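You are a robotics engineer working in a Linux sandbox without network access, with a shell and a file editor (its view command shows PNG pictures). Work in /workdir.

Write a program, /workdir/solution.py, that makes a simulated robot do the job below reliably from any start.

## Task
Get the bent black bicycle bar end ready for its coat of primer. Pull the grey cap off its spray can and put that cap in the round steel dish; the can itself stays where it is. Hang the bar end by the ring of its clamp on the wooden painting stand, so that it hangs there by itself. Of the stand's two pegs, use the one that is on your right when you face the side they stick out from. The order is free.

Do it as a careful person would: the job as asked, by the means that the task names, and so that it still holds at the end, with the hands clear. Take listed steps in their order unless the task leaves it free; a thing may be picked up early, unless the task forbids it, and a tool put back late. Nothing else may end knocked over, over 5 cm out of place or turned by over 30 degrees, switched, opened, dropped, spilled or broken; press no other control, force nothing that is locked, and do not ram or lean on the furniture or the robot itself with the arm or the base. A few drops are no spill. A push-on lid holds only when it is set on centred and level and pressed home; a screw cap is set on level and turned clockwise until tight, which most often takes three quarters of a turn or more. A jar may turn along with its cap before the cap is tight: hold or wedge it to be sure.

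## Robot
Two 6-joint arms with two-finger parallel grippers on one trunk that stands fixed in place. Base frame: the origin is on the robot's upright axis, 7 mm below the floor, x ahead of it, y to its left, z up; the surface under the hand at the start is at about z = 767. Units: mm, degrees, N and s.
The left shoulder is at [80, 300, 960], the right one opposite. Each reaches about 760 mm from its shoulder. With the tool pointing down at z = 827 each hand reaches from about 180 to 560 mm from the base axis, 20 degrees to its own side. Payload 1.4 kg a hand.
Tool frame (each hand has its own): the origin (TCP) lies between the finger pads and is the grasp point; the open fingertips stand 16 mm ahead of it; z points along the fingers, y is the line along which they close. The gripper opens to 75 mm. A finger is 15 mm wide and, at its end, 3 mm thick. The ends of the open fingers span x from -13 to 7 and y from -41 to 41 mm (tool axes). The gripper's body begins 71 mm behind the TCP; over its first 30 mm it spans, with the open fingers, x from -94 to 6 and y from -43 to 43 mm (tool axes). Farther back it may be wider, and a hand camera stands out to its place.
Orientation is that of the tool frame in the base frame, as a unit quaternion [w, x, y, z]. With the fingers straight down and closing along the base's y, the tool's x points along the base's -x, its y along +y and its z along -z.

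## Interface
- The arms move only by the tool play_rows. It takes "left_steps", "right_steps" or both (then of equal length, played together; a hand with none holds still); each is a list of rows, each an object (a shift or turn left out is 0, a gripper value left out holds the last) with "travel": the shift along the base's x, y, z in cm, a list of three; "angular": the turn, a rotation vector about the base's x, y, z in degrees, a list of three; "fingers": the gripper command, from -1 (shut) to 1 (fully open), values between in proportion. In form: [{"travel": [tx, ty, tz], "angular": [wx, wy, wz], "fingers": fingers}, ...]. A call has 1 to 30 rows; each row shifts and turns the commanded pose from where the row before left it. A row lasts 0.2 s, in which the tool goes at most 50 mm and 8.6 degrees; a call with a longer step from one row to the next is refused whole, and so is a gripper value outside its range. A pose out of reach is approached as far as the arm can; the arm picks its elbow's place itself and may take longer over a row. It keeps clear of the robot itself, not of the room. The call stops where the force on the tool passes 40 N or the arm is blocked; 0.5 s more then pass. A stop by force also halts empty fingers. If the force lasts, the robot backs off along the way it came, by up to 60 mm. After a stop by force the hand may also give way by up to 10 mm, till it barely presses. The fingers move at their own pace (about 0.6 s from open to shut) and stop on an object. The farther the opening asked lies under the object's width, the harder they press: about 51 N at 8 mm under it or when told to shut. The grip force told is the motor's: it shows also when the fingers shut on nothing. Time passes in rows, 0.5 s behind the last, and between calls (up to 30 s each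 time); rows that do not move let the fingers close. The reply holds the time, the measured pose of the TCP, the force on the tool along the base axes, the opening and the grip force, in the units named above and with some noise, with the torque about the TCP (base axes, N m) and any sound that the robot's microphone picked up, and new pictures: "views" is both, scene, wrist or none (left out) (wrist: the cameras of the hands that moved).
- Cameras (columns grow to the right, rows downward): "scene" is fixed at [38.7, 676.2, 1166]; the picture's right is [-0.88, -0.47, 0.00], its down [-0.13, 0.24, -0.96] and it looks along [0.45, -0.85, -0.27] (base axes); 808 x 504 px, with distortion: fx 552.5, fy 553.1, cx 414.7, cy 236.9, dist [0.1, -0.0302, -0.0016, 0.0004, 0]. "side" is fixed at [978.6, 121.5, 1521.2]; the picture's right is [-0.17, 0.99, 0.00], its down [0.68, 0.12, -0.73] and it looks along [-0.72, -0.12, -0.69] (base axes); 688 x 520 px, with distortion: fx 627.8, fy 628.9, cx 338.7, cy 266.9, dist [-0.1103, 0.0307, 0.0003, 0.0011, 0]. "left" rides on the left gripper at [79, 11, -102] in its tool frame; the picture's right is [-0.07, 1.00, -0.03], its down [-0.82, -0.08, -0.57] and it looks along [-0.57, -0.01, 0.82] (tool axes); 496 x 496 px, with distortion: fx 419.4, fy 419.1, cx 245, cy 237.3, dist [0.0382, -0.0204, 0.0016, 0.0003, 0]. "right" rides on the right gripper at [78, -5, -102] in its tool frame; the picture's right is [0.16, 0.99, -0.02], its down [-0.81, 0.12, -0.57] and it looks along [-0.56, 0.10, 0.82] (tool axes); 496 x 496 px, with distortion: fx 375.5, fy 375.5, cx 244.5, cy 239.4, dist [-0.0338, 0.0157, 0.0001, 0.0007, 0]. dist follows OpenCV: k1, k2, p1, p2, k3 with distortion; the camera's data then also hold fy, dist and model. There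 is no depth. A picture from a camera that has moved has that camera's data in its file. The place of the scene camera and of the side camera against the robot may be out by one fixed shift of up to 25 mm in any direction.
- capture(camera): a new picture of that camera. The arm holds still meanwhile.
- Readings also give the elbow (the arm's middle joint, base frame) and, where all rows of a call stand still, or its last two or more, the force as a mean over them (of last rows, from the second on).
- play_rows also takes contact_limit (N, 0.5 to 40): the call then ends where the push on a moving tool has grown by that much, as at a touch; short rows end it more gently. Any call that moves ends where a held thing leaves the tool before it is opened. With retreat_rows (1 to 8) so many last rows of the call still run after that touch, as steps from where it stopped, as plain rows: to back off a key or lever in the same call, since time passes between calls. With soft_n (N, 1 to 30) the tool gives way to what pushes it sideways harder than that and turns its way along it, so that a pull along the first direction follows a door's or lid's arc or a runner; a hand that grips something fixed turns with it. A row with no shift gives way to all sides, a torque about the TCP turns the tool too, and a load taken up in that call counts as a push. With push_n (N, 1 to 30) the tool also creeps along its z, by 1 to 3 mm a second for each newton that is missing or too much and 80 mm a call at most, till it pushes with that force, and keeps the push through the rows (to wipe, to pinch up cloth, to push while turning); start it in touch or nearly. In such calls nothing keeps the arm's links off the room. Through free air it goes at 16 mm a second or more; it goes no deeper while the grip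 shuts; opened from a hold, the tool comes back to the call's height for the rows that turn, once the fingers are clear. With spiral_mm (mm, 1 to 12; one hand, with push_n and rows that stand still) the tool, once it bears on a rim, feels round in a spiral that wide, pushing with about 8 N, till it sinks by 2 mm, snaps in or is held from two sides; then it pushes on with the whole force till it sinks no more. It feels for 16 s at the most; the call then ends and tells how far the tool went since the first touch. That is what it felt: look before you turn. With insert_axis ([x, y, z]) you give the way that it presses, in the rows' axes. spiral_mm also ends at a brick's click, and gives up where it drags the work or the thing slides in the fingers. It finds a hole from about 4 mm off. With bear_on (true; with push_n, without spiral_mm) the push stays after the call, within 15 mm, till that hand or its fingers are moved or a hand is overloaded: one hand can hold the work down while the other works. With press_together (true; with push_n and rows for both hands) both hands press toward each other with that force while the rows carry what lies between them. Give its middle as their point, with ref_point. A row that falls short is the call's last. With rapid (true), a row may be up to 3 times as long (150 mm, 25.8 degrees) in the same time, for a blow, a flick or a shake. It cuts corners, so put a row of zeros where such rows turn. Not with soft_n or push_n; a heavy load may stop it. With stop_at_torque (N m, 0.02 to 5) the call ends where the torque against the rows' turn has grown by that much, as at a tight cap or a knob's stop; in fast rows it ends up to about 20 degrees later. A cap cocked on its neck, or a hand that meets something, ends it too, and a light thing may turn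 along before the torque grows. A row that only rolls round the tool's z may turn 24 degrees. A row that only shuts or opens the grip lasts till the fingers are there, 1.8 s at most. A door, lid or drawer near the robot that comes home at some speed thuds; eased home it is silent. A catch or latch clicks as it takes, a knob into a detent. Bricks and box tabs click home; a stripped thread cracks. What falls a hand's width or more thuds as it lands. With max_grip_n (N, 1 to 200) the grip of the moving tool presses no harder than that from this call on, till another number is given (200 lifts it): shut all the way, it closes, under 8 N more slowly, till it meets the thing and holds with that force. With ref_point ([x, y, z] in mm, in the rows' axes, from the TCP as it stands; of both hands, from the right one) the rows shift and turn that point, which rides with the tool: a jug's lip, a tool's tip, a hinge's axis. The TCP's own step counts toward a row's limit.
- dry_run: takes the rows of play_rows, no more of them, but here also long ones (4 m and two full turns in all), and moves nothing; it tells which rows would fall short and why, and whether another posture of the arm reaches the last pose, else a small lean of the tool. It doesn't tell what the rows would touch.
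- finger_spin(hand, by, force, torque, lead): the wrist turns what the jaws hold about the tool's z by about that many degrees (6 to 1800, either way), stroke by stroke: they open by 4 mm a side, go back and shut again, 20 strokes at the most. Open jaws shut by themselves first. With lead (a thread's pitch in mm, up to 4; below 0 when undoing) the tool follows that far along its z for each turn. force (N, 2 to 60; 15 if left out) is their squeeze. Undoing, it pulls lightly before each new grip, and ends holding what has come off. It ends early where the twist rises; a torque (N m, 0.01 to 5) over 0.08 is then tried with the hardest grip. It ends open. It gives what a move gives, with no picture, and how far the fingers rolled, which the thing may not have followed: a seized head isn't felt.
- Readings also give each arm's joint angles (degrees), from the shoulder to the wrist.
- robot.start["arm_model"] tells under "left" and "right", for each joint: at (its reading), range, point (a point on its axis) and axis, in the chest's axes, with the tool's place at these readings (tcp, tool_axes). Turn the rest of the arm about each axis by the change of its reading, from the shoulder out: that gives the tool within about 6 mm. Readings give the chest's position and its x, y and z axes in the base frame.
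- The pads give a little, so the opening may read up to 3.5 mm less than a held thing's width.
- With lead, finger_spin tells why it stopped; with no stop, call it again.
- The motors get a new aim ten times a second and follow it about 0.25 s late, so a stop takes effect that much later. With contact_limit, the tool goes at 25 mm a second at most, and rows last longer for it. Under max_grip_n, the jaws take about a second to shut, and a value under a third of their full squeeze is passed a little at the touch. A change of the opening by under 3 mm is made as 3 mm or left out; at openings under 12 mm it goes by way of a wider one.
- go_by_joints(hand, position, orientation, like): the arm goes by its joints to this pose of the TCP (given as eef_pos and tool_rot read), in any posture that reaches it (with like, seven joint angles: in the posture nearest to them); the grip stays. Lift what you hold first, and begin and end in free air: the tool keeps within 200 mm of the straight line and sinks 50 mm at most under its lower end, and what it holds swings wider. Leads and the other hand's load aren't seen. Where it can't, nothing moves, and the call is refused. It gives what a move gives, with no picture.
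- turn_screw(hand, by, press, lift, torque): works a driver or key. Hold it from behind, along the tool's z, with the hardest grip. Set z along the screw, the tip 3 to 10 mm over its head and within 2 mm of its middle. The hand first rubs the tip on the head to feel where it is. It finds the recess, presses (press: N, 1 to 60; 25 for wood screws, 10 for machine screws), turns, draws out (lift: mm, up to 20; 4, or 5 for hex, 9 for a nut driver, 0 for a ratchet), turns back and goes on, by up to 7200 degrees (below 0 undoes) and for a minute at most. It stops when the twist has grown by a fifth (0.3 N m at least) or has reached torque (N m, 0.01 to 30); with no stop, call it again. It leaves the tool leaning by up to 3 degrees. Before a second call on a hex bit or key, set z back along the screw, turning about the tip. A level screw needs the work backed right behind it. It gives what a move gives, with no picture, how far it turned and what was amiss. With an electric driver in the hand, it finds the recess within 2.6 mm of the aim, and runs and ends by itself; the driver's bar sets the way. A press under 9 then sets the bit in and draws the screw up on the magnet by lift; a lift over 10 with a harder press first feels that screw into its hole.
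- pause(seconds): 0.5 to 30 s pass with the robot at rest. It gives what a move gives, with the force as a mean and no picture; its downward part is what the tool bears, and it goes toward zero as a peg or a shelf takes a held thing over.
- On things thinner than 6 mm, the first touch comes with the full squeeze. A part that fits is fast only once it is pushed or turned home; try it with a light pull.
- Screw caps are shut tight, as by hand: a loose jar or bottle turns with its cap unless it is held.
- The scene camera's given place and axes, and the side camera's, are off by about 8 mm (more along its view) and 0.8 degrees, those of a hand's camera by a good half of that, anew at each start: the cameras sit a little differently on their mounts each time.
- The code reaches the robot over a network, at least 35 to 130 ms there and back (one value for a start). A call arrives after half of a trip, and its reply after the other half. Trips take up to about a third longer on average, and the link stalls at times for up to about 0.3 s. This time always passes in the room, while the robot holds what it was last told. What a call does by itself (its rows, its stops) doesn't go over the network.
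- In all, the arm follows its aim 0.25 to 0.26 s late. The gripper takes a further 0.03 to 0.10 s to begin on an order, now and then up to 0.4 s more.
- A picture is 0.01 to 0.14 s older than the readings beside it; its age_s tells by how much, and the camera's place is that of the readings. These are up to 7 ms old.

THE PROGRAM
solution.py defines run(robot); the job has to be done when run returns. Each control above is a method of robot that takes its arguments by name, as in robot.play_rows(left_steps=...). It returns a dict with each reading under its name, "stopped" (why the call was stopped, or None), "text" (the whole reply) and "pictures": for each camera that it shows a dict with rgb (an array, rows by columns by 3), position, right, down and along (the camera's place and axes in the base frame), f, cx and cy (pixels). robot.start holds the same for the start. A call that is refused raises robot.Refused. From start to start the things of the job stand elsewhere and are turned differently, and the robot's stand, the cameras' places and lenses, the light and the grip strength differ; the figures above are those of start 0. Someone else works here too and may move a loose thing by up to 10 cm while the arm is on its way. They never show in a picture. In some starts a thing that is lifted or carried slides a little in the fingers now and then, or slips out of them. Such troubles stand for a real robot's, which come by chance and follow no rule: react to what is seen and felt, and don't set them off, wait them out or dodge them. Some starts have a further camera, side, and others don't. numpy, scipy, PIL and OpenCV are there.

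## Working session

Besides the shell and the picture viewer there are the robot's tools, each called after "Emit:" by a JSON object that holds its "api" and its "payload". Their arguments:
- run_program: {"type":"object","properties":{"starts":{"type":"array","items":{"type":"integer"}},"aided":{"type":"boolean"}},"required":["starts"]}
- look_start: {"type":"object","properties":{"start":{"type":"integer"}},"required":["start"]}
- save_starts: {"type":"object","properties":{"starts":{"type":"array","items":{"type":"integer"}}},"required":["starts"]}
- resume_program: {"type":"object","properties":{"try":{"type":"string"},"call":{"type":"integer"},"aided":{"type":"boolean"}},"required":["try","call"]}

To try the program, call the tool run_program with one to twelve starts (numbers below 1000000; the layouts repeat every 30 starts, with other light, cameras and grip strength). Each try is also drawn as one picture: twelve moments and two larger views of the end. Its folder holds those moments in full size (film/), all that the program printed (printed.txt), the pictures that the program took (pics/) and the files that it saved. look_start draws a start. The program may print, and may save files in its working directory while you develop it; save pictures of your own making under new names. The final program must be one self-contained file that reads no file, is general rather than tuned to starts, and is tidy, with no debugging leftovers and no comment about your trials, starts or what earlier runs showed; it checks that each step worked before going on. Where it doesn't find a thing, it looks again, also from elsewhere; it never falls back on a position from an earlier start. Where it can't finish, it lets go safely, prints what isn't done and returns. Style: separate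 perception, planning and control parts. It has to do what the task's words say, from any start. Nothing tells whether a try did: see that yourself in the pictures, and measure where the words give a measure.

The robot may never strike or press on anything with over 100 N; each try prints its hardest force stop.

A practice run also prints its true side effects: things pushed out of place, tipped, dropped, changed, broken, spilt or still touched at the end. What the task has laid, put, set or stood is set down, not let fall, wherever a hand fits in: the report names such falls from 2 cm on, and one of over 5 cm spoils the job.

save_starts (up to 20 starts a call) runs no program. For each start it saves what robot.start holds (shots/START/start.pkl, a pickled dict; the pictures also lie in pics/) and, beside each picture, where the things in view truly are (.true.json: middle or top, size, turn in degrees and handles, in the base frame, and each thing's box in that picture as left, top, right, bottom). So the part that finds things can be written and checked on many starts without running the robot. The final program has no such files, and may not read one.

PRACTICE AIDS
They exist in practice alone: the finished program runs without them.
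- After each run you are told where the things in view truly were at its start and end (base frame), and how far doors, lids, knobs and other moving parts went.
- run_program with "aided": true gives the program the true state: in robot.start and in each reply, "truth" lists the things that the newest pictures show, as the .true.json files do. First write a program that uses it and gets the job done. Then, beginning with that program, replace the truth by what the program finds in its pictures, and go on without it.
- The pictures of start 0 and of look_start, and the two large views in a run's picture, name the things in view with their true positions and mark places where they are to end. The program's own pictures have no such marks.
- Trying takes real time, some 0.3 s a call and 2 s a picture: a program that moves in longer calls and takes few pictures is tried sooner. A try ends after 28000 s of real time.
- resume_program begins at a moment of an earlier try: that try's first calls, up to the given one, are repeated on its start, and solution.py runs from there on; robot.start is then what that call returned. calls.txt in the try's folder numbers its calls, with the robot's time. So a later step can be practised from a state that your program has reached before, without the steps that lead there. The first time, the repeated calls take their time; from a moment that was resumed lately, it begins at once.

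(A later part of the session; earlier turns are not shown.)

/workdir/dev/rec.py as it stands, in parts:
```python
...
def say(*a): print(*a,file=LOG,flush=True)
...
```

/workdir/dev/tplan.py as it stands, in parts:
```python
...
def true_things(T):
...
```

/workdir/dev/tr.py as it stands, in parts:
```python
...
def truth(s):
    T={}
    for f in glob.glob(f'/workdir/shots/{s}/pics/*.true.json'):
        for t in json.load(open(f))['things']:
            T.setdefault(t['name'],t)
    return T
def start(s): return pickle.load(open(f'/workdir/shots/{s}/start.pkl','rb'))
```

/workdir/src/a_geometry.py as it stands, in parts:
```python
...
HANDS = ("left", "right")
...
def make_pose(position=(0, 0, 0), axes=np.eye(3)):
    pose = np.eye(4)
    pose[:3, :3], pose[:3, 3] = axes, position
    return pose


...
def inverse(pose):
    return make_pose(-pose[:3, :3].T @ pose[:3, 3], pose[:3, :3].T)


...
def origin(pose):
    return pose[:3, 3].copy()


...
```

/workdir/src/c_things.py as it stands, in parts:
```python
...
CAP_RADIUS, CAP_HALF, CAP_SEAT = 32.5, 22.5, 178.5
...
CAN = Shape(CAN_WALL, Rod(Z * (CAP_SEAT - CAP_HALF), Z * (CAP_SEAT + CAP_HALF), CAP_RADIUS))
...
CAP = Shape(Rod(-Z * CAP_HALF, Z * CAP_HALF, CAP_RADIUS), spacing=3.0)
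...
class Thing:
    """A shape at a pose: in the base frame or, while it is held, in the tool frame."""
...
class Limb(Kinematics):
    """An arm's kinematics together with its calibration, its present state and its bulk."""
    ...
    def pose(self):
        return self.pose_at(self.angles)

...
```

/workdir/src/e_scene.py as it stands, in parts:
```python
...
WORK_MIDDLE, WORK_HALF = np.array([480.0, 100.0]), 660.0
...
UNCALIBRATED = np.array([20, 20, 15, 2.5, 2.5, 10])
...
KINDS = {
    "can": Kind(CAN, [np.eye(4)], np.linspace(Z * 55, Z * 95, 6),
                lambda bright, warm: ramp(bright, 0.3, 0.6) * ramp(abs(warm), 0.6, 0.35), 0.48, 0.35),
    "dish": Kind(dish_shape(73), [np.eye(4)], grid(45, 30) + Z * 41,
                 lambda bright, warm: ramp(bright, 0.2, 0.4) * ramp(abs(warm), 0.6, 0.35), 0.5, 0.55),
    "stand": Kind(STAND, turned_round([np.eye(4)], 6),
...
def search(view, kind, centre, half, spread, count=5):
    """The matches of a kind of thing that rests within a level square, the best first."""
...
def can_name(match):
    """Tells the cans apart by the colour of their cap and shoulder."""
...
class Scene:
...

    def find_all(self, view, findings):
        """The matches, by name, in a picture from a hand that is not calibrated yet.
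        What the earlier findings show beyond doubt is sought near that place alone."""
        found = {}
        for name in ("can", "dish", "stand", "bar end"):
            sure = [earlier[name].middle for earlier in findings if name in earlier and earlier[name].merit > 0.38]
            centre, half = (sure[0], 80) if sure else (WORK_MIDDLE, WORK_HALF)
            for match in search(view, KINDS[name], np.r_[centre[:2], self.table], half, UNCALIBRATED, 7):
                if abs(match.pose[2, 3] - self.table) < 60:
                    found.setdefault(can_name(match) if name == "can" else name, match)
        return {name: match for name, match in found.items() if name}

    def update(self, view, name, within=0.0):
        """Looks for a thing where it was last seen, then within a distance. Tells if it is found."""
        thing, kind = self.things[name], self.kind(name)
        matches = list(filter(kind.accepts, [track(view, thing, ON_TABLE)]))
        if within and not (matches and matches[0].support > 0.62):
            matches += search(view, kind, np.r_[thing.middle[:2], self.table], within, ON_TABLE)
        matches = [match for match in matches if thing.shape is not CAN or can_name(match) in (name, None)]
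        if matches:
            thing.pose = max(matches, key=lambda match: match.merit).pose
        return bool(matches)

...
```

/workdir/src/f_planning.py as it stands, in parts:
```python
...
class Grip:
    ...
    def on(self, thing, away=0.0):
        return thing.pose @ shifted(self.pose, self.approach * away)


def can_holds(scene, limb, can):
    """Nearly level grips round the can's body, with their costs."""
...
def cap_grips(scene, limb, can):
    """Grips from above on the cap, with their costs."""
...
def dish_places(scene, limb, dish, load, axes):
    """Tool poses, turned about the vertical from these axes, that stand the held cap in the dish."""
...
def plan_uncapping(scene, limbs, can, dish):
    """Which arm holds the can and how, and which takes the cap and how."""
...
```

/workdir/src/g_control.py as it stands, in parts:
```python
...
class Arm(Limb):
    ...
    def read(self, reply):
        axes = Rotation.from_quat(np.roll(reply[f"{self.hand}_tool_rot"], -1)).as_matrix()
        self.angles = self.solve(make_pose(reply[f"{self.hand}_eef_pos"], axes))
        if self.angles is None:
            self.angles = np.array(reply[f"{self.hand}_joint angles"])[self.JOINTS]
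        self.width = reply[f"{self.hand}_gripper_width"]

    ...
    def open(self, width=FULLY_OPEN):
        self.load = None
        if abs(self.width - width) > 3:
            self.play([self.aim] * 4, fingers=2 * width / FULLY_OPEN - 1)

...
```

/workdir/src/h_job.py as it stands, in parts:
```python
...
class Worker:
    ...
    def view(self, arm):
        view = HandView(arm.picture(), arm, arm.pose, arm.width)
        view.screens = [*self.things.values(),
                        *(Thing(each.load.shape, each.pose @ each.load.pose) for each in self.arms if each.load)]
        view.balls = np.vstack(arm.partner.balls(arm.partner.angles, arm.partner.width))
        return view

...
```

```bash
cd /workdir && cat src/h_job.py; cat dev/build.sh dev/rec.py dev/hooks.py
```

```text
from g_control import *

# ======================================================================================
# The job.
# ======================================================================================

ATTEMPTS = 6
CAN_SQUEEZE, CAP_SQUEEZE, BAR_SQUEEZE = 45, 32, 200  # N
HARDEST_PULL = 38                                    # N
PEG_PLAY = 5.0                                       # between the peg and the ring's bore, all round

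# The left hand's lookouts (x, y, z, azimuth, tilt); the right hand's are their mirror images.
LOOKOUTS = [(300, 330, 1050, 15, 12), (330, 190, 1100, -22, 27), (290, 130, 1055, -38, 13), (300, 240, 1050, -12, 12)]
FURTHER_LOOKOUTS = [(290, 380, 1070, 32, 18), (230, 380, 1030, 50, 2), (330, 330, 1100, 3, 28),
                    (260, 200, 1040, 35, 8), (250, 140, 1030, -50, 2)]
PARKING = (280, 370, 1060, 15, 15)


def lookout(arm, x, y, z, azimuth, tilt):
    side = np.sign(arm.base[1])
    return make_pose([x, side * y, z], tool_axes(side * azimuth, tilt))


class Worker:
    """Both arms and the scene: safe travel, and looking for things."""

    def __init__(self, robot):
        self.robot, self.scene = robot, Scene()
        self.things = self.scene.things
        left, right = self.arms = [Arm(robot, hand) for hand in HANDS]
        left.partner, right.partner = right, left

    def space(self, arm):
        return Space(self.scene, arm, arm.partner.bulk(), width=arm.width, load=arm.load)

    def travel(self, arm, pose):
        way = self.space(arm).route(pose)
        if way is None:
            raise Setback(f"there is no free way for the {arm.hand} arm")
        arm.glide(way, 25.0 if arm.load else 35.0)

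    def park(self, arm):
        pose = lookout(arm, *PARKING)
        if length(arm.miss(pose)) > 20:
            self.travel(arm, pose)

    def rise(self, arm, height):
        """Lifts the tool straight up to a height, tilting it outward only as far as its reach needs."""
        start, poses, tilt = arm.pose, [], 0.0
        axis = np.cross(bearing(outward(arm, origin(start))), Z)
        for lift in np.arange(15.0, height - start[2, 3] + 15, 15.0):
            for tilt in np.arange(tilt, 45.0, 2.0):
                pose = nudged(start, np.zeros(3), np.r_[Z * lift, axis * tilt])
                if arm.reserve(arm.angles_for(pose)) > 3:
                    poses.append(pose)
                    break
        if poses:
            arm.move(*poses, pace=25.0)

    def view(self, arm):
        view = HandView(arm.picture(), arm, arm.pose, arm.width)
        view.screens = [*self.things.values(),
                        *(Thing(each.load.shape, each.pose @ each.load.pose) for each in self.arms if each.load)]
        view.balls = np.vstack(arm.partner.balls(arm.partner.angles, arm.partner.width))
        return view

    def survey(self):
        """Finds the things and the table, and calibrates both hands on them."""
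        findings = []
        for arm in self.arms:
            self.rise(arm, 1030)
            arm.open()
            self.park(arm)
        for arm in self.arms:
            shots = []
            for place in LOOKOUTS:
                self.travel(arm, lookout(arm, *place))
                shots.append((arm.picture(), arm.pose))
            self.park(arm)
            arm.mount = calibrate_mount([picture for picture, _ in shots], arm.mount)
            views = [HandView(picture, arm, tool, FULLY_OPEN) for picture, tool in shots]
            arm.table_colour = np.median(np.vstack([view.table_colours() for view in views]), axis=0)
            for view in views:
                findings.append(self.scene.find_all(view, findings))
        for arm in self.arms:
            for place in FURTHER_LOOKOUTS:
                if all(sum(found[name].merit for found in findings if name in found) > least for name, least in (
                        ("grey can", 0.6), ("dish", 0.6), ("stand", 0.6), ("bar end", 0.6),
                        ("blue can", 0.3), ("red can", 0.2))):
                    break
                self.travel(arm, lookout(arm, *place))
                findings.append(self.scene.find_all(self.view(arm), findings))
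            self.park(arm)
        if not any(findings):
            raise Setback("nothing of the job is to be seen")
        self.scene.calibrate(findings)

    def glance(self, arm, name):
        """Corrects a thing's pose from where the arm is; it must not have moved much."""
        before = self.things[name].middle
        if not self.scene.update(self.view(arm), name, within=130):
            raise Setback(f"the {name} does not show where it was")
        if length(self.things[name].middle - before) > 20:
            raise Setback(f"the {name} has moved")

    def inspect(self, name, arms):
        """Takes a good look at a thing with one of these arms, and seeks it if it is gone."""
        if name not in self.things:
            self.things[name] = Thing(self.scene.kind(name).shape, make_pose(np.r_[WORK_MIDDLE, 0]))
        for within in (150, WORK_HALF):
            for arm in arms:
                if within < WORK_HALF:
                    found = plan_inspection(self.scene, arm, arm.partner.bulk(), self.things[name])
                    poses = [viewpoint.pose for viewpoint in found[:16:15]]
                else:
                    poses = [lookout(arm, *place) for place in LOOKOUTS + FURTHER_LOOKOUTS]
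                for pose in poses:
                    if self.space(arm).risk(pose) < 0.6:
                        self.travel(arm, pose)
                        arm.open()
                        view = self.view(arm)
                        if self.scene.update(view, name, within):
                            return self.things[name]
                self.park(arm)
        raise Setback(f"the {name} is not to be found")


class CapStep:
    """Pulls the grey cap off its can and puts it in the dish."""
    goal = "putting the grey cap in the dish"

    def __init__(self, worker):
        self.worker, self.scene, self.things = worker, worker.scene, worker.things

    def attempt(self):
        arm = next((arm for arm in self.worker.arms if arm.load), None)
        if not arm and "cap" in self.things:
            if self.is_done(self.worker.arms[::-1]):
                return
            arm = self.pick_up()
        arm = arm or self.uncap()
        self.put_in_dish(arm)
        if not self.is_done([arm, arm.partner]):
            raise Setback("the cap is not in the dish")

    def is_done(self, arms):
        cap = self.worker.inspect("cap", arms)
        offset = cap.middle - origin(self.worker.inspect("dish", arms).pose)
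        return length(offset[:2]) < 45 and offset[2] < 48

    def uncap(self):
        worker = self.worker
        if "dish" not in self.things:
            worker.inspect("dish", worker.arms[::-1])
        can = worker.inspect("grey can", worker.arms)
        plan = plan_uncapping(self.scene, worker.arms, can, self.things["dish"])
        if not plan:
            raise Setback("the hands cannot both get at the grey can")
        holder, hold, taker, take = plan
        worker.park(taker)
        self.reach_round(holder, hold, can)
        if not holder.close(CAN_SQUEEZE, 2 * CAN_WALL.radius):
            raise Setback("the fingers missed the can")
        self.reach_round(taker, take, can)
        if not taker.close(CAP_SQUEEZE, 2 * CAP_RADIUS):
            raise Setback("the fingers missed the cap")
        seat = inverse(taker.pose) @ can.pose @ make_pose(Z * CAP_SEAT)
        self.pull(holder, taker, take.on(can, 1.3))
        can.shape, taker.load = BARE_CAN, Thing(CAP, shifted(seat, -Y * seat[1, 3]))
        holder.open()
        holder.move(*(shifted(holder.pose, can.pose[:3, :3] @ hold.approach * share)
                      for share in ([0.4, 0.4, 0.3], 1.0)), pace=8.0)
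        return taker

    def reach_round(self, arm, grip, can):
        """Brings the open fingers round the can or its cap, steering by the hand's camera."""
        self.worker.travel(arm, grip.on(can, 1))
        arm.open()
        for away in (1, 0.65):
            arm.settle(grip.on(can, away))
            self.worker.glance(arm, "grey can")
        arm.settle(grip.on(can, 0.65), tolerance=1.0)
        arm.move(grip.on(can), pace=5.0)
        if length(arm.miss(grip.on(can))) > 3:
            arm.settle(grip.on(can), tolerance=3.0)

    def pull(self, holder, taker, clear):
        """Pulls the cap up ever harder, with the can pressed down as hard, till it comes off."""
        held, taken, start = holder.angles, taker.angles, taker.pose[2, 3] - holder.pose[2, 3]
        try:
            for force in np.arange(2.0, HARDEST_PULL, 1.5):
                reply = taker.play([taker.straining(Z * force, taken)] * 2,
                                   [holder.straining(-Z * force, held)] * 2)
                if "pop" in str(reply.get("heard")) or taker.pose[2, 3] - holder.pose[2, 3] > start + 25:
                    break
            else:
                taker.glide([taken], 10.0)
                raise Setback("the cap does not come off")
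        finally:
            holder.play(list(steps_between(holder.aim, holder.straining(-Z * 0.5, holder.angles), 3.0)))
        if taker.width < 50:
            raise Setback("the fingers slid off the cap")
        taker.move(clear)

    def pick_up(self):
        """Takes up the cap where it has come to lie."""
        plan = plan_loose_cap(self.scene, self.worker.arms, self.things["cap"], self.things["dish"])
        if not plan:
            raise Setback("the cap lies out of reach")
        arm, grip, width = plan
        self.worker.take(arm, "cap", grip, FULLY_OPEN, CAP_SQUEEZE, width)
        return arm

    def put_in_dish(self, arm):
        worker = self.worker
        worker.park(arm.partner)
        track_load(worker.view(arm), arm)
        for height in (110, 60):
            pose = self.dish_pose(arm)
            worker.travel(arm, shifted(pose, Z * height))
            view = worker.view(arm)
            track_load(view, arm)
            if not self.scene.update(view, "dish", within=130) and height > 100:
                worker.park(arm)
                worker.inspect("dish", [arm.partner])
                worker.park(arm.partner)
        pose = self.dish_pose(arm)
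        arm.move(shifted(pose, Z * 60))
        if not arm.set_down(pose):
            raise Setback("the cap met no floor in the dish")
        worker.let_go(arm, "cap", FULLY_OPEN)

    def dish_pose(self, arm):
        pose = cheapest(dish_places(self.scene, arm, self.things["dish"], arm.load, arm.pose[:3, :3]))
        if pose is None:
            raise Setback("the dish is out of reach")
        return pose


class BarStep:
    """Hangs the bar end by its ring on the stand's right peg."""
    goal = "hanging the bar end on the right peg"

    def __init__(self, worker):
        self.worker, self.scene, self.things = worker, worker.scene, worker.things
        self.detour_cost = 0.35

    def attempt(self):
        arm = next((arm for arm in self.worker.arms if arm.load), None) or self.pick_up()
        self.hang(arm)
        if not self.is_done(arm.partner):
            raise Setback("the bar end is not seen on the peg")

    def pick_up(self):
        """Takes the bar end so that it can be hung, first laying it down elsewhere if need be."""
        worker = self.worker
        stand = worker.inspect("stand", worker.arms[::-1])
        arms = worker.arms
        for _ in range(4):
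            worker.park(arms[1])
            bar = worker.inspect("bar end", arms)
            plan = plan_bar(self.scene, worker.arms, bar, stand, self.detour_cost)
            if not plan:
                break
            arm, grip, place = plan
            worker.take(arm, "bar end", grip, BAR_OPENING, BAR_SQUEEZE, 2 * TUBE_RADIUS)
            if not place:
                return arm
            worker.lay_down(arm, "bar end", place.pose, BAR_OPENING)
            self.detour_cost += 0.6
            arms = [arm, arm.partner]
        raise Setback("no grip on the bar end lets it reach the peg")

    def hang(self, arm):
        worker, stand, watcher = self.worker, self.things["stand"], arm.partner
        hanging = plan_hanging(self.scene, arm, stand, arm.load)[1]
        posts = hanging and plan_watching(self.scene, watcher, arm, stand, hanging)
        if not posts:
            raise Setback("the bar end cannot be hung as it lies in the hand")

        def go(depth):
            arm.settle(hanging.tool(stand, arm.load, depth), origin(arm.load.pose))

        worker.park(watcher)
        watcher.open()
        worker.travel(arm, hanging.tool(stand, arm.load, RING_BEFORE))
        track_load(worker.view(arm), arm)
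        go(RING_BEFORE)
        self.measure(arm, posts)
        go(RING_BEFORE + 8)
        go(-RING_HALF - 8)
        self.measure(arm, posts[::-1])
        go(-RING_HALF - 6)
        for depth in (0, RING_HALF + 4, hanging.depth):
            pose = hanging.tool(stand, arm.load, depth)
            arm.move(pose, pace=4.0)
            if length(arm.miss(pose, origin(arm.load.pose))) > 8:
                raise Setback("the ring does not slide onto the peg")
        offset = self.measure(arm, posts)
        if np.hypot(offset[0], offset[2]) > 11:
            raise Setback("the ring has missed the peg")
        for swing in np.arange(hanging.threading - 10, hanging.parting - 1, -10):
            arm.move(hanging.tool(stand, arm.load, hanging.depth, swing), pace=8.0)
        arm.move(shifted(hanging.tool(stand, arm.load, hanging.depth, hanging.parting), -Z * PEG_PLAY), pace=3.0)
        arm.open(BAR_OPENING)
        arm.move(arm.pose @ make_pose(hanging.leaving))
        self.things["bar end"] = Thing(BAR, shifted(ring_on_peg(stand, hanging.depth, 0), -Z * PEG_PLAY))

    def measure(self, arm, posts):
        """Looks at ring and peg from the other hand's posts; gives the ring's place in the peg's frame."""
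        worker, stand, views = self.worker, self.things["stand"], []
        for post in posts:
            if length(arm.partner.miss(post)) > 15:
                worker.travel(arm.partner, post)
            views.append(worker.view(arm.partner))
        own_view = worker.view(arm)
        track_load(own_view, arm)
        if not relate_ring_to_peg(own_view, views, arm.load, stand):
            raise Setback("ring and peg do not show")
        return apply(inverse(stand.pose @ RIGHT_PEG) @ arm.pose, origin(arm.load.pose))

    def is_done(self, arm):
        self.robot.pause(seconds=6)
        match = track(self.worker.view(arm), self.things["bar end"], np.array([8, 8, 3, 6, 6, 6]))
        offset = apply(inverse(self.things["stand"].pose @ RIGHT_PEG), origin(match.pose))
        return match.support > 0.4 and np.hypot(offset[0], offset[2]) < 14


def take(self, arm, name, grip, opening, squeeze, width):
    """Picks a thing up from the table."""
    thing = self.things[name]
    self.park(arm.partner)
    self.travel(arm, grip.on(thing, 1))
    arm.settle(grip.on(thing, 1), tolerance=3.0)
    self.glance(arm, name)
    arm.open(opening)
    arm.settle(grip.on(thing, 0.4))
    self.glance(arm, name)
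    arm.settle(grip.on(thing, 0.15))
    sag = arm.sag
    arm.move(grip.on(thing), pace=3.0)
    arm.sag = sag
    if not arm.close(squeeze, width):
        raise Setback(f"the fingers missed the {name}")
    in_hand = inverse(arm.pose) @ thing.pose
    arm.load = Thing(thing.shape, shifted(in_hand, -Y * (in_hand @ grip.pose)[1, 3]))
    del self.things[name]
    arm.move(shifted(arm.pose, Z * 60), pace=8.0)
    track_load(self.view(arm), arm)


def lay_down(self, arm, name, place, opening):
    self.travel(arm, shifted(place, Z * 60) @ inverse(arm.load.pose))
    track_load(self.view(arm), arm)
    if not arm.set_down(place @ inverse(arm.load.pose)):
        raise Setback(f"the {name} met no table")
    self.let_go(arm, name, opening)


def let_go(self, arm, name, opening):
    self.things[name] = Thing(arm.load.shape, arm.pose @ arm.load.pose)
    arm.open(opening)
    arm.move(shifted(arm.pose, Z * 65), pace=8.0)


Worker.take, Worker.lay_down, Worker.let_go = take, lay_down, let_go


def run(robot):
    worker = Worker(robot)
    worker.survey()
    for step in (CapStep(worker), BarStep(worker)):
        step.attempt()
        for arm in worker.arms:
            worker.park(arm)
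cd /workdir
F="src/a_geometry.py src/kinematics.py src/b_solids.py src/c_things.py src/d_view.py src/e_scene.py src/f_planning.py src/g_control.py src/h_job.py"
if [ "$1" = dev ]; then python3 dev/mk.py $F dev/rec.py dev/hooks.py; else python3 dev/mk.py $F; fi
python3 -m pyflakes solution.py 2>/dev/null; wc -l solution.py
import pickle, time as _time
LOG=open('log.txt','w')
np.set_printoptions(suppress=True,precision=1,linewidth=200)
def say(*a): print(*a,file=LOG,flush=True)
class Rec:
    """Records every call."""
    def __init__(s,robot):
        s._r=robot; s.start=robot.start; s.Refused=robot.Refused; s.calls=[]; s.T={}; s.upd(robot.start); s.tag=''
    def upd(s,r):
        for t in r.get('truth',[]): s.T[t['name']]=t
    def __getattr__(s,n):
        f=getattr(s._r,n)
        def g(**kw):
            r=f(**kw); s.calls.append((n,kw,r,s.tag)); s.upd(r); return r
        return g
    def save(s): pickle.dump((s.start,s.calls),open('calls.pkl','wb'))
import traceback
_run=run; G={}; PICS=[]
def draw(view,items,k=1,gamma=.7):
    im=(255*(np.clip(view.rgb[...,::-1],0,255)/255)**gamma).astype(np.uint8).copy()
    for m in items:
        pts,px,_=view.outline(m.shape,m.pose); ok=view.sees(m.shape,apply(m.pose,pts))
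        for u in px[ok]: cv2.circle(im,tuple(np.round(u*16).astype(int)),12,(0,255,0),-1,cv2.LINE_AA,4)
    return im[::-1,::-1].copy()
def pic(tag,view,items):
    PICS.append(tag); cv2.imwrite('v%02d_%s.jpg'%(len(PICS),tag.replace(' ','')),draw(view,items)); return 'v%02d'%len(PICS)
def wrapm(cls,name,after=None,before=None):
    f=getattr(cls,name)
    def g(*a,**k):
        t=_time.process_time(); b=before(*a,**k) if before else None
        r=f(*a,**k)
        if after: after(r,b,*a,**k)
        if _time.process_time()-t>3 and not before: say('   slow',name,round(_time.process_time()-t))
        return r
    setattr(cls,name,g)
class _NS:
    def __getattr__(s,n): return globals()[n]
    def __setattr__(s,n,v): globals()[n]=v
NS=_NS()
nc=lambda:'#%d'%len(G['r'].calls)
def tiltof(P): return round(float(np.degrees(np.arccos(np.clip(abs(P[2,2]),0,1)))),1)
wrapm(Scene,'find_all',lambda r,b,s,v,f:say(' find',v.limb.hand[0],pic('find',v,r.values()),' '.join('%s %.2f/%.2f'%(n[:4],m.support,m.seen) for n,m in r.items())))
wrapm(Scene,'calibrate',lambda r,b,s,f:say('CAL table %.1f'%s.table,[np.r_[difference(np.eye(4),a.bias)] for a in G['w'].arms],[(n,origin(t.pose)[:2]) for n,t in s.things.items()]))
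def _upd(r,b,s,v,n,within=0):
    t=s.things[n]; m=Match(v,t.shape,t.pose); say(nc(),'see',v.limb.hand[0],n,r,'%.2f/%.2f'%(m.support,m.seen),origin(t.pose),'d',t.middle-b,'tilt',tiltof(t.pose),pic(n,v,[t]))
wrapm(Scene,'update',_upd,lambda s,v,n,within=0:s.things[n].middle)
def _tl(r,b,v,l):
    m=Match(v,l.load.shape,v.tool@l.load.pose); say(nc(),'load %.2f/%.2f'%(m.support,m.seen),*difference(b,l.load.pose),pic('load',v,[m]))
wrapm(NS,'track_load',_tl,lambda v,l:l.load.pose)
def _rel(r,b,o,vs,load,stand):
    B=o.tool@load.pose; out=[]
    for v in [o]+vs:
        ms=[Match(v,BAR,B),Match(v,STAND,stand.pose)] if v is o else [track(v,Thing(BAR,B),ELSEWHERE),track(v,stand,ELSEWHERE*[1,1,1,.3,.3,.3])]
        out+=[pic('rel',v,ms)]+['%.2f/%.2f'%(m.support,m.seen) for m in ms]
    say(nc(),'REL',r,'ring',apply(inverse(stand.pose@RIGHT_PEG),origin(B)),'dload',*difference(b[0],load.pose),'dpeg',difference(b[1]@RIGHT_PEG,stand.pose@RIGHT_PEG)[0],*out)
    T=G['r'].T
    if 'pinch bolt' in T and 'right dowel' in T:
        A=stand.pose[:3,:3]; say('    truth-est bolt-dowel',(np.subtract(T['pinch bolt']['centre'],T['right dowel']['top'])-(apply(B,[-21.3,0,3.5])-apply(stand.pose,[70,0,260])))@A)
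wrapm(NS,'relate_ring_to_peg',_rel,lambda o,vs,load,stand:(load.pose,stand.pose))
def _play(r,b,a,*x,**k):
    if r.get('heard'): say(nc(),'HEARD',r['heard'],r[a.hand+'_force'])
wrapm(Arm,'play',_play)
wrapm(Arm,'settle',lambda r,b,a,P,point=np.zeros(3),tolerance=0:say('   settle',a.hand[0],len(G['r'].calls)-b,a.miss(P,point)),lambda *a,**k:len(G['r'].calls))
wrapm(Arm,'move',lambda r,b,a,*P,pace=12:(pace<6 or length(a.miss(P[-1]))>6) and say('   move',a.hand[0],a.miss(P[-1],origin(a.load.pose) if a.load else np.zeros(3))))
wrapm(Arm,'close',lambda r,b,a,f,w:say(nc(),'CLOSE',a.hand[0],a.width,origin(a.pose)))
wrapm(Arm,'straining',lambda r,b,a,f,q:f[2]>0 and say('   pull',f[2],origin(a.pose),origin(a.partner.pose)))
wrapm(NS,'plan_uncapping',lambda r,b,*a:r and say('PLAN cap holder',r[0].hand,[(round(heading(g.pose[:,2])),tiltof(g.pose)) for g in r[1::2]]))
wrapm(NS,'plan_bar',lambda r,b,*a:r and say('PLAN bar',r[0].hand,origin(r[1].pose),'lean,tilt',np.degrees(np.arcsin(r[1].pose[2,[1,0]]))*[1,-1],'via',r[2] and r[2].middle))
wrapm(NS,'plan_watching',lambda r,b,sc,l,h,st,H:say('PLAN',H.threading,H.parting,H.twist,H.depth,r and [apply(inverse(st.pose@RIGHT_PEG)@p,origin(l.mount)) for p in r]))
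wrapm(Space,'route')
wrapm(Worker,'__init__',lambda r,b,w,robot:G.update(w=w))
_si=Setback.__init__
Setback.__init__=lambda s,*a:(_si(s,*a),say(nc(),'SETBACK',*a))[0]
def run(robot):
    G['r']=r=Rec(robot)
    try: _run(r); say('END',nc(),round(_time.process_time()))
    except Exception as e: say(traceback.format_exc(limit=-3)); print('EXC',repr(e)[:150])
    r.save()
```

```bash
cd /workdir && cat dev/tplan.py dev/tr.py dev/sheet.py; cat runs/008_start0/printed.txt | head -30
```

```text
import sys; sys.path.insert(0,'/workdir/src')
from f_planning import *
from tr import *
import time,types
np.set_printoptions(suppress=True,precision=0,linewidth=190)
def true_things(T):
    z=T['grey primer spray can']['foot_top_z'][0]; o={}
    for n,k in(('grey primer spray can','can'),('gloss blue spray can','blue'),('gloss red spray can','red')):
        if n in T: o[k]=Thing(CAN,upright(T[n]['centre'][:2]+[z]))
    t=T['steel parts dish']; o['dish']=Thing(dish_shape(t['size'][1]/2),upright(t['centre'][:2]+[z]))
    t=T['right dowel']; o['stand']=Thing(STAND,upright(t['top'][:2]+[z],t['yaw'])@make_pose([-70,0,0]))
    t=T['right bar end']; p=apply(upright(t['centre'],t['yaw']),[-68,29.2,0]); p[2]=z+16.5
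    o['bar']=Thing(BAR,upright(p,t['yaw'])@make_pose(axes=rotation(Y*2)))
    return types.SimpleNamespace(table=z,things=o)
if __name__=='__main__':
  d=start(0); L=[Limb(d['arm_model'][h],np.array(d['chest position'])) for h in HANDS]
  for s in map(int,sys.argv[1:]) if sys.argv[1:] else range(30):
    sc=true_things(truth(s)); o=sc.things; t0=time.time(); out=[s]
    p=None and plan_uncapping(sc,L,o['can'],o['dish'])
    if p:
        for l,g in(p[:2],p[2:]):
            P=g.on(o['can']); q=l.angles_for(P); sp=Space(sc,l,target=o['can'])
            out+=['LR'[L.index(l)],'%+3d t%d'%(round(wrap(heading(P[:,2])-outward(l,origin(P)))),round(np.degrees(np.arccos(-P[2,2])))),'r%2d g%2d'%(min(l.reserve(q),l.reserve(l.angles_for(g.on(o['can'],1)))),sp.gaps(q).min())]
        out+=['up%2d'%p[1].approach[2],'gap%2d'%gap_between(np.vstack(p[0].balls(p[0].angles_for(p[1].on(o['can'])),65)),np.vstack(p[2].balls(p[2].angles_for(p[3].on(o['can'])),75)))]
    t1=time.time(); o['can'].shape=BARE_CAN; out.append('|')
    p=plan_bar(sc,L,o['bar'],o['stand'],.3)
    if p:
        l,g,place=p; out=[s]
        if place: out+=['via',place.middle[:2],round(heading(-place.pose[:,0]))]; o['bar']=place; l,g,_=plan_bar(sc,L,o['bar'],o['stand'],9)
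        ld=Thing(BAR,inverse(g.pose)); c,H=plan_hanging(sc,l,o['stand'],ld); sp=Space(sc,l,target=o['stand'],width=52,load=ld)
        q=[l.angles_for(ring_on_peg(o['stand'],dd,sw,H.twist)@g.pose) for dd,sw in((-42,H.threading),(0,H.threading),(H.depth,H.threading),(H.depth,H.parting))]
        out+=['LR'[L.index(l)],'x%d l%d t%d'%(g.pose[0,3],round(np.degrees(np.arcsin(g.pose[2,1]))),round(np.degrees(np.arcsin(-g.pose[2,0])))),'pick r%d g%d'%(l.reserve(l.angles_for(g.on(o['bar']))),Space(sc,l,target=o['bar'],width=52).gaps(l.angles_for(g.on(o['bar']))).min()),'c%.2f'%c,H.threading,H.parting,H.twist,H.depth,'r%d g%d'%(min(map(l.reserve,q)),min(sp.gaps(x).min() for x in q))]
    print(*out,'%.0f %.0fs'%(t1-t0,time.time()-t1))
import json,glob,pickle,os
def truth(s):
    T={}
    for f in glob.glob(f'/workdir/shots/{s}/pics/*.true.json'):
        for t in json.load(open(f))['things']:
            T.setdefault(t['name'],t)
    return T
def start(s): return pickle.load(open(f'/workdir/shots/{s}/start.pkl','rb'))
import cv2,numpy as np,sys
def sheet(imgs,cols,w,h,out,labels=None):
    rows=(len(imgs)+cols-1)//cols
    S=np.zeros((rows*h,cols*w,3),np.uint8)
    for i,im in enumerate(imgs):
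        if isinstance(im,str): im=cv2.imread(im)
        if im is None: continue
        k=min(w/im.shape[1],h/im.shape[0]); im=cv2.resize(im,None,fx=k,fy=k,interpolation=cv2.INTER_AREA)[:h,:w]
        if labels: cv2.putText(im,str(labels[i]),(4,18),0,0.6,(0,255,255),2)
        S[i//cols*h:i//cols*h+im.shape[0],i%cols*w:i%cols*w+im.shape[1]]=im
    cv2.imwrite(out,S)
if __name__=='__main__':
    sheet(sys.argv[5:],int(sys.argv[2]),int(sys.argv[3]),int(sys.argv[4]),sys.argv[1],[f.split('/')[-1][:-4] for f in sys.argv[5:]])
EXC Setback('the hands cannot both get at the grey can')
```

```bash
cd /workdir/dev && cat > t8.py <<'EOF'
from tplan import *
d=start(0); L=[Limb(d['arm_model'][h],np.array(d['chest position'])) for h in HANDS]
sc=true_things(truth(0)); o=sc.things
print({k:origin(t.pose) for k,t in o.items()})
for l in L:
    print(sorted(round(c,2) for c,g in can_holds(sc,l,o['can']))[:10])
    cg=[(c,g) for c,g in cap_grips(sc,l,o['can']) if c<np.inf]
    print(len(cg))
    for c,g in cg[:4]:
        load = Thing(CAP, inverse(g.pose) @ make_pose(Z * CAP_SEAT))
        print([round(c,1) for c,_ in dish_places(sc,l,o['dish'],load,g.on(o['can'])[:3,:3])])
print(plan_uncapping(sc,L,o['can'],o['dish']) is not None)
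EOF
python3 t8.py
```

```text
{'can': array([437.,  99., 767.]), 'blue': array([529., 408., 767.]), 'red': array([518., 528., 767.]), 'dish': array([ 421., -174.,  767.]), 'stand': array([698.,   4., 767.]), 'bar': array([524., 246., 784.])}
[np.float64(0.55), np.float64(0.55), np.float64(0.56), np.float64(0.57), np.float64(0.58), np.float64(0.6), np.float64(0.63), np.float64(0.64), np.float64(0.65), np.float64(0.65)]
34
[inf, inf, inf, inf, inf, inf, inf, inf, inf, inf, inf, inf, inf]
[inf, inf, inf, inf, inf, np.float64(0.4), np.float64(0.3), np.float64(0.4), inf, inf, inf, inf, inf]
[inf, inf, inf, np.float64(0.4), np.float64(0.2), np.float64(0.2), np.float64(0.2), np.float64(0.2), np.float64(0.2), np.float64(0.4), inf, inf, inf]
[inf, inf, inf, inf, inf, inf, inf, inf, inf, inf, inf, inf, inf]
[np.float64(0.46), np.float64(0.47), np.float64(0.49), np.float64(0.5), np.float64(0.51), np.float64(0.51), np.float64(0.54), np.float64(0.55), np.float64(0.56), np.float64(0.56)]
8
[np.float64(0.5), np.float64(0.3), np.float64(0.3), np.float64(0.2), np.float64(0.2), np.float64(0.2), np.float64(0.1), np.float64(0.2), np.float64(0.2), np.float64(0.2), np.float64(0.3), np.float64(0.3), np.float64(0.5)]
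[np.float64(0.5), np.float64(0.3), np.float64(0.3), np.float64(0.2), np.float64(0.2), np.float64(0.2), np.float64(0.1), np.float64(0.2), np.float64(0.2), np.float64(0.2), np.float64(0.3), np.float64(0.3), np.float64(0.5)]
[np.float64(0.5), np.float64(0.3), np.float64(0.3), np.float64(0.2), np.float64(0.2), np.float64(0.2), np.float64(0.1), np.float64(0.2), np.float64(0.2), np.float64(0.2), np.float64(0.3), np.float64(0.3), np.float64(0.5)]
[np.float64(0.3), np.float64(0.2), np.float64(0.1), np.float64(0.1), np.float64(0.1), np.float64(0.1), np.float64(0.0), np.float64(0.1), np.float64(0.1), np.float64(0.1), np.float64(0.1), np.float64(0.2), np.float64(0.3)]
True
```

View /workdir/start0/pics/000_side.png

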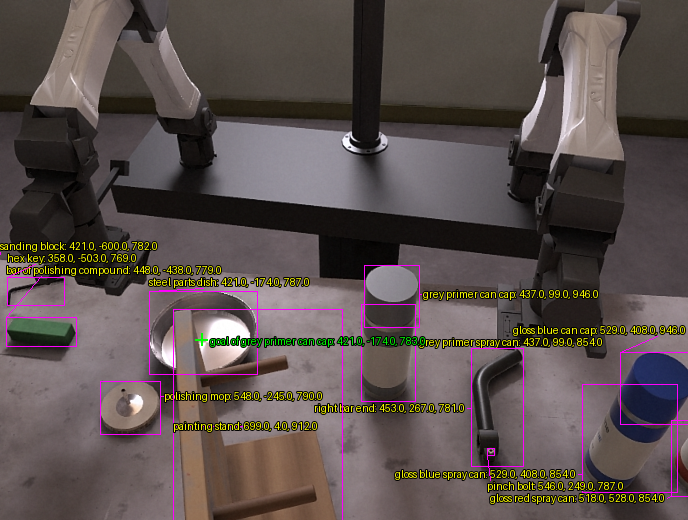

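```bash
cd /workdir && python3 dev/sheet.py dev/s1.jpg 3 420 420 runs/008_start0/v0[235678]*.jpg
```

```text
(no output)
```

View /workdir/dev/s1.jpg

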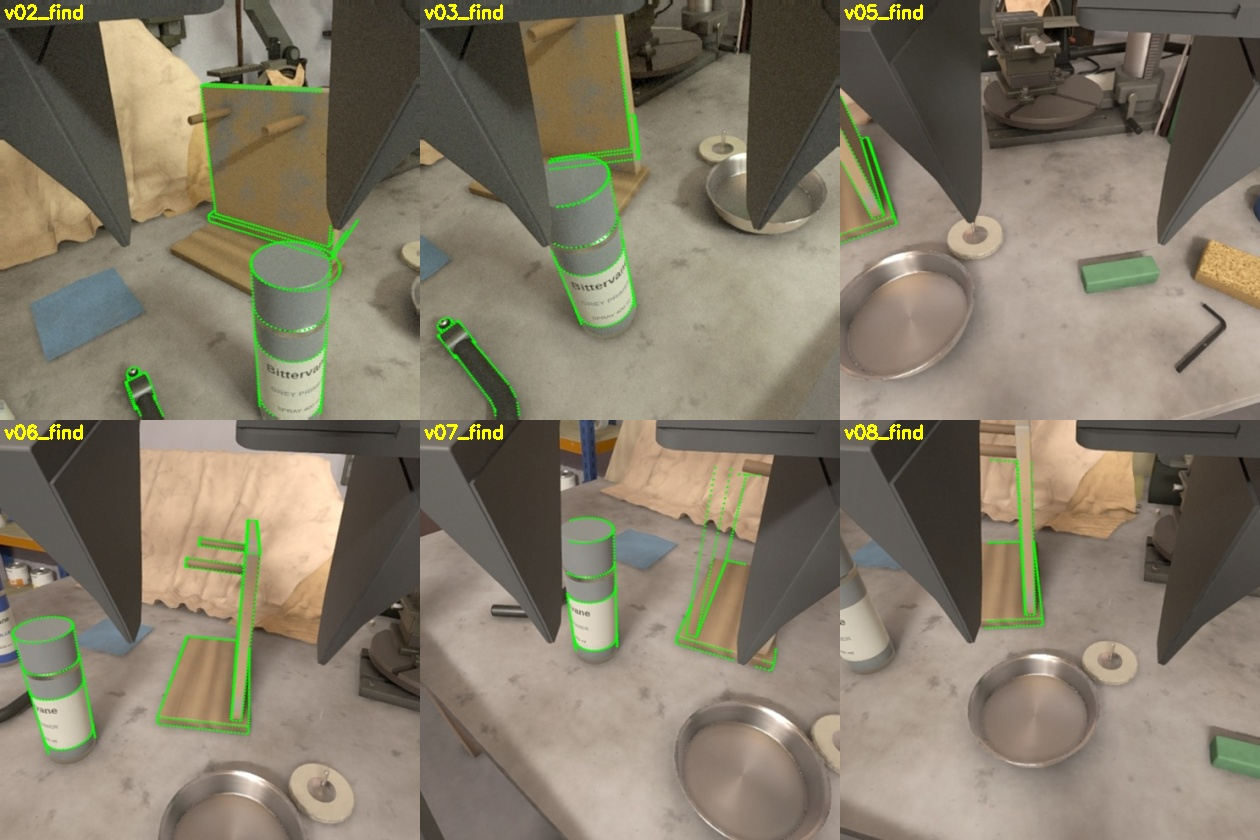

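```bash
cd /workdir && python3 - <<'EOF'
import re
p='src/e_scene.py'; s=open(p).read()
a=s.index('    def find_all('); b=s.index('    def update(')
s=s[:a]+'''    def find_all(self, view):
        """The matches, by name, in a picture from a hand that is not calibrated yet."""
        found = {}
        for name in ("can", "stand", "dish", "bar end"):
            for match in search(view, KINDS[name], np.r_[WORK_MIDDLE, self.table], WORK_HALF, UNCALIBRATED, 8):
                if abs(match.pose[2, 3] - self.table) < 60:
                    found.setdefault(can_name(match) if name == "can" else name, match)
            view.screens = [Thing(CAN, match.pose) for match in found.values() if match.shape is CAN]
        return {name: match for name, match in found.items() if name}

'''+s[b:]
open(p,'w').write(s)
p='src/h_job.py'; s=open(p).read()
s=s.replace('find_all(view, findings)','find_all(view)').replace('find_all(self.view(arm), findings)','find_all(self.view(arm))')
open(p,'w').write(s)
p='dev/hooks.py'; s=open(p).read()
s=s.replace("lambda r,b,s,v,f:say(' find'","lambda r,b,s,v:say(' find'")
open(p,'w').write(s)
EOF
sh dev/build.sh dev
```

```text
1822 solution.py
```

Emit:
{"api": "run_program", "payload": {"starts": [0], "aided": true}}

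```text
start 0: the program ran to its end; ended at 75 s after 30 calls; force stops 0; side effects: none; picture: runs/009_start0/film.png
truly, at the start (base frame, mm): grey primer spray can middle [437.0, 99.0, 854.0], turned -104.0 degrees; grey primer can cap middle [437.0, 99.0, 946.0], turned -104.0 degrees; steel parts dish middle [421.0, -174.0, 787.0], turned 9.0 degrees; right bar end middle [453.0, 267.0, 781.0], turned -173.0 degrees; right dowel top [634.0, -23.0, 1027.0], turned -157.0 degrees; gloss blue spray can middle [529.0, 408.0, 854.0], turned -37.0 degrees; bar of polishing compound middle [448.0, -438.0, 779.0], turned -87.0 degrees; pinch bolt middle [546.0, 249.0, 787.0], turned -173.0 degrees; gloss blue can cap middle [529.0, 408.0, 946.0], turned -37.0 degrees; polishing mop middle [548.0, -245.0, 790.0], turned -62.0 degrees; hex key middle [358.0, -503.0, 769.0], turned -62.0 degrees; gloss red spray can middle [518.0, 528.0, 854.0], turned -95.0 degrees; gloss red can cap middle [518.0, 528.0, 946.0], turned -95.0 degrees; sanding block middle [421.0, -600.0, 782.0], turned -130.0 degrees; blue rag middle [726.0, 295.0, 768.0], its own corners [[639.0, 355.0, 768.0], [666.0, 208.0, 768.0], [813.0, 235.0, 768.0], [786.0, 381.0, 768.0]], 100% lying open; painting stand middle [699.0, 4.0, 912.0], turned -157.0 degrees
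truly, at the end (base frame, mm): grey primer spray can middle [437.0, 99.0, 854.0], turned -104.0 degrees; grey primer can cap middle [437.0, 99.0, 946.0], turned -104.0 degrees; steel parts dish middle [421.0, -174.0, 787.0], turned 9.0 degrees; right bar end middle [453.0, 267.0, 781.0], turned -173.0 degrees; right dowel top [634.0, -23.0, 1027.0], turned -157.0 degrees; gloss blue can cap middle [529.0, 408.0, 946.0], turned -37.0 degrees; pinch bolt middle [546.0, 249.0, 787.0], turned -173.0 degrees; painting stand middle [699.0, 4.0, 912.0], turned -157.0 degrees; gloss red can cap middle [518.0, 528.0, 946.0], turned -95.0 degrees; gloss blue spray can middle [529.0, 408.0, 854.0], turned -37.0 degrees; polishing mop middle [548.0, -245.0, 790.0], turned -62.0 degrees; gloss red spray can middle [518.0, 528.0, 854.0], turned -95.0 degrees; blue rag middle [726.0, 295.0, 768.0], its own corners [[639.0, 355.0, 768.0], [666.0, 208.0, 768.0], [813.0, 235.0, 768.0], [786.0, 381.0, 768.0]], 100% lying open
EXC Setback('the grey can does not show where it was')
```

```bash
cd /workdir; cat $(ls -d runs/*/ | tail -1)log.txt
```

```text
 find l v01 blue 0.83/1.00 stan 0.48/0.39 bar  0.76/0.88
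 find l v02 grey 0.77/0.95 stan 0.50/0.68 dish 0.55/0.76
 find l v03 grey 0.78/0.82 stan 0.69/0.37 dish 0.64/0.62 bar  0.75/0.70
 find l v04 blue 0.84/0.62 dish 0.51/1.00 bar  0.74/1.00
 find r v05 stan 0.79/0.42 dish 0.71/0.82
 find r v06 grey 0.73/1.00 stan 0.77/1.00 dish 0.64/0.56 bar  0.55/0.67
 find r v07 grey 0.78/0.86 dish 0.69/0.90
 find r v08 stan 0.80/0.44 dish 0.75/1.00
 find l v09 red  0.81/1.00 blue 0.84/0.69
CAL table 766.0 [array([ 1.5,  2.6,  0.5, -2.7,  0.9,  0.1]), array([ 0.8, -0.6, -1.4,  0.4,  0.6,  1.7])] [('blue can', array([529.4, 405.8])), ('stand', array([696.7,   1.9])), ('bar end', array([522.5, 243.7])), ('grey can', array([434.9,  97.7])), ('dish', array([ 416.8, -174. ])), ('red can', array([519.8, 526.2]))]
#26 see l grey can True 0.79/1.00 [434.2  93.1 768.7] d [-1.7 -3.9  2.7] tilt 0.5 v10
PLAN cap holder right [(92, 84.0), (-89, 45.0)]
   settle r 1 [-0.4 -0.4 -0.3]
#30 see r grey can False 0.12/0.64 [434.2  93.1 768.7] d [0. 0. 0.] tilt 0.5 v11
#30 SETBACK the grey can does not show where it was
Traceback (most recent call last):
  File "solution.py", line 1527, in uncap
    self.reach_round(holder, hold, can)
    ~~~~~~~~~~~~~~~~^^^^^^^^^^^^^^^^^^^
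  File "solution.py", line 1547, in reach_round
    self.worker.glance(arm, "grey can")
    ~~~~~~~~~~~~~~~~~~^^^^^^^^^^^^^^^^^
  File "solution.py", line 1468, in glance
    raise Setback(f"the {name} does not show where it was")
<run_path>.Setback: the grey can does not show where it was
```

```bash
cd /workdir && python3 dev/sheet.py dev/s1.jpg 3 420 420 runs/009_start0/v1[01]*.jpg runs/009_start0/v0[1234]*.jpg
```

```text
(no output)
```

View /workdir/dev/s1.jpg

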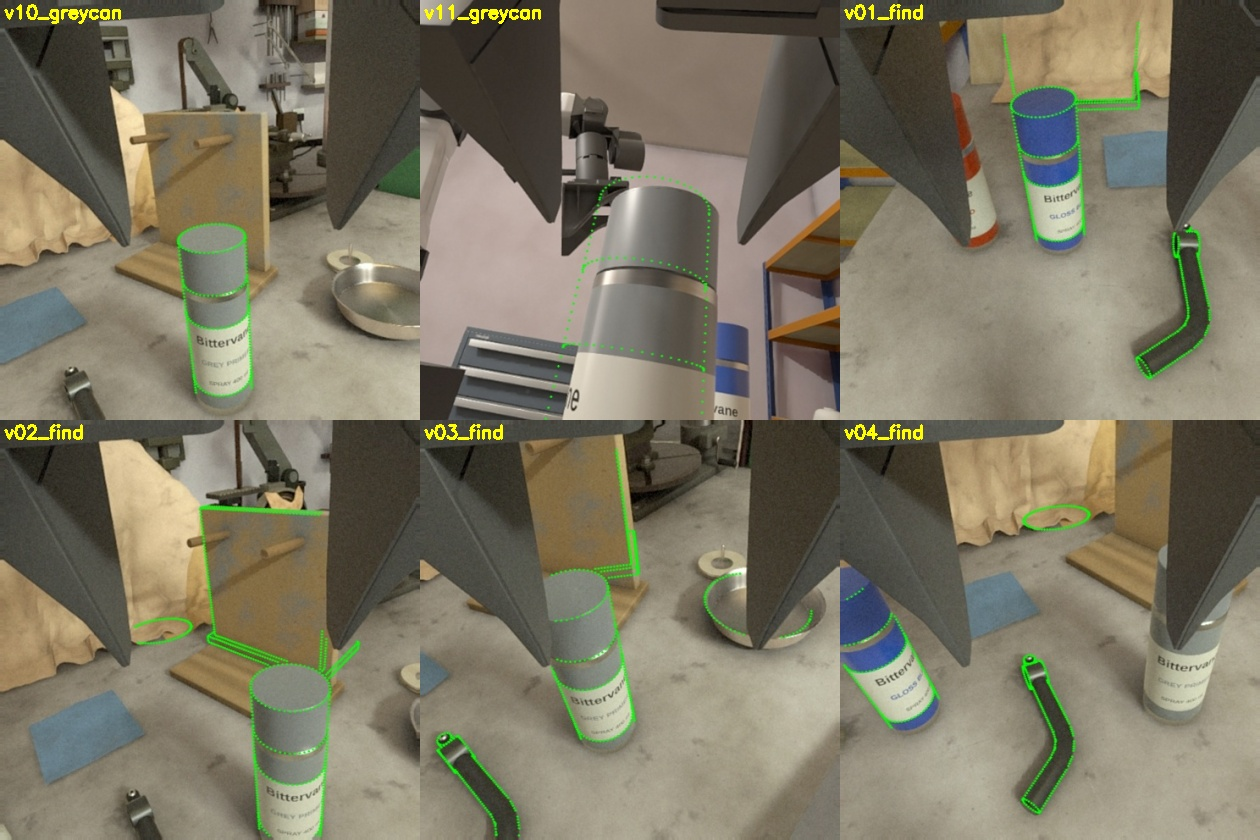

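```bash
cd /workdir/dev && python3 - <<'EOF'
from tr import *
import numpy as np
for n in ['grey primer spray can','grey primer can cap','steel parts dish','right bar end','painting stand','right dowel','polishing mop']:
    S=np.array([truth(s)[n]['size'] for s in range(40) if n in truth(s)])
    print(n,len(S),S.min(0),S.max(0))
print(truth(0)['grey primer can cap']); print(truth(0)['right bar end']); print(truth(0)['steel parts dish'])
EOF
```

```text
grey primer spray can 40 [ 66.  66. 175.] [ 66.  66. 175.]
grey primer can cap 40 [65. 65. 45.] [65. 65. 45.]
steel parts dish 40 [139. 135.  39.] [159. 155.  45.]
right bar end 40 [196.  83.  33.] [196.  83.  33.]
painting stand 34 [280. 150. 290.] [280. 150. 290.]
right dowel 40 [12. 80.] [12. 80.]
polishing mop 37 [82. 82. 46.] [82. 82. 46.]
{'name': 'grey primer can cap', 'centre': [437.0, 99.0, 946.0], 'size': [65.0, 65.0, 45.0], 'yaw': -104.0, 'tilt': 0, 'foot_top_z': [923.0, 968.0], 'box': [364, 265, 419, 327]}
{'name': 'right bar end', 'centre': [453.0, 267.0, 781.0], 'size': [196.0, 83.0, 33.0], 'yaw': -173.0, 'tilt': 4, 'foot_top_z': [758.0, 804.0], 'box': [471, 348, 523, 466]}
{'name': 'steel parts dish', 'centre': [421.0, -174.0, 787.0], 'size': [159.0, 155.0, 41.0], 'yaw': 9.0, 'tilt': 0, 'foot_top_z': [767.0, 808.0], 'box': [149, 291, 257, 374]}
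```

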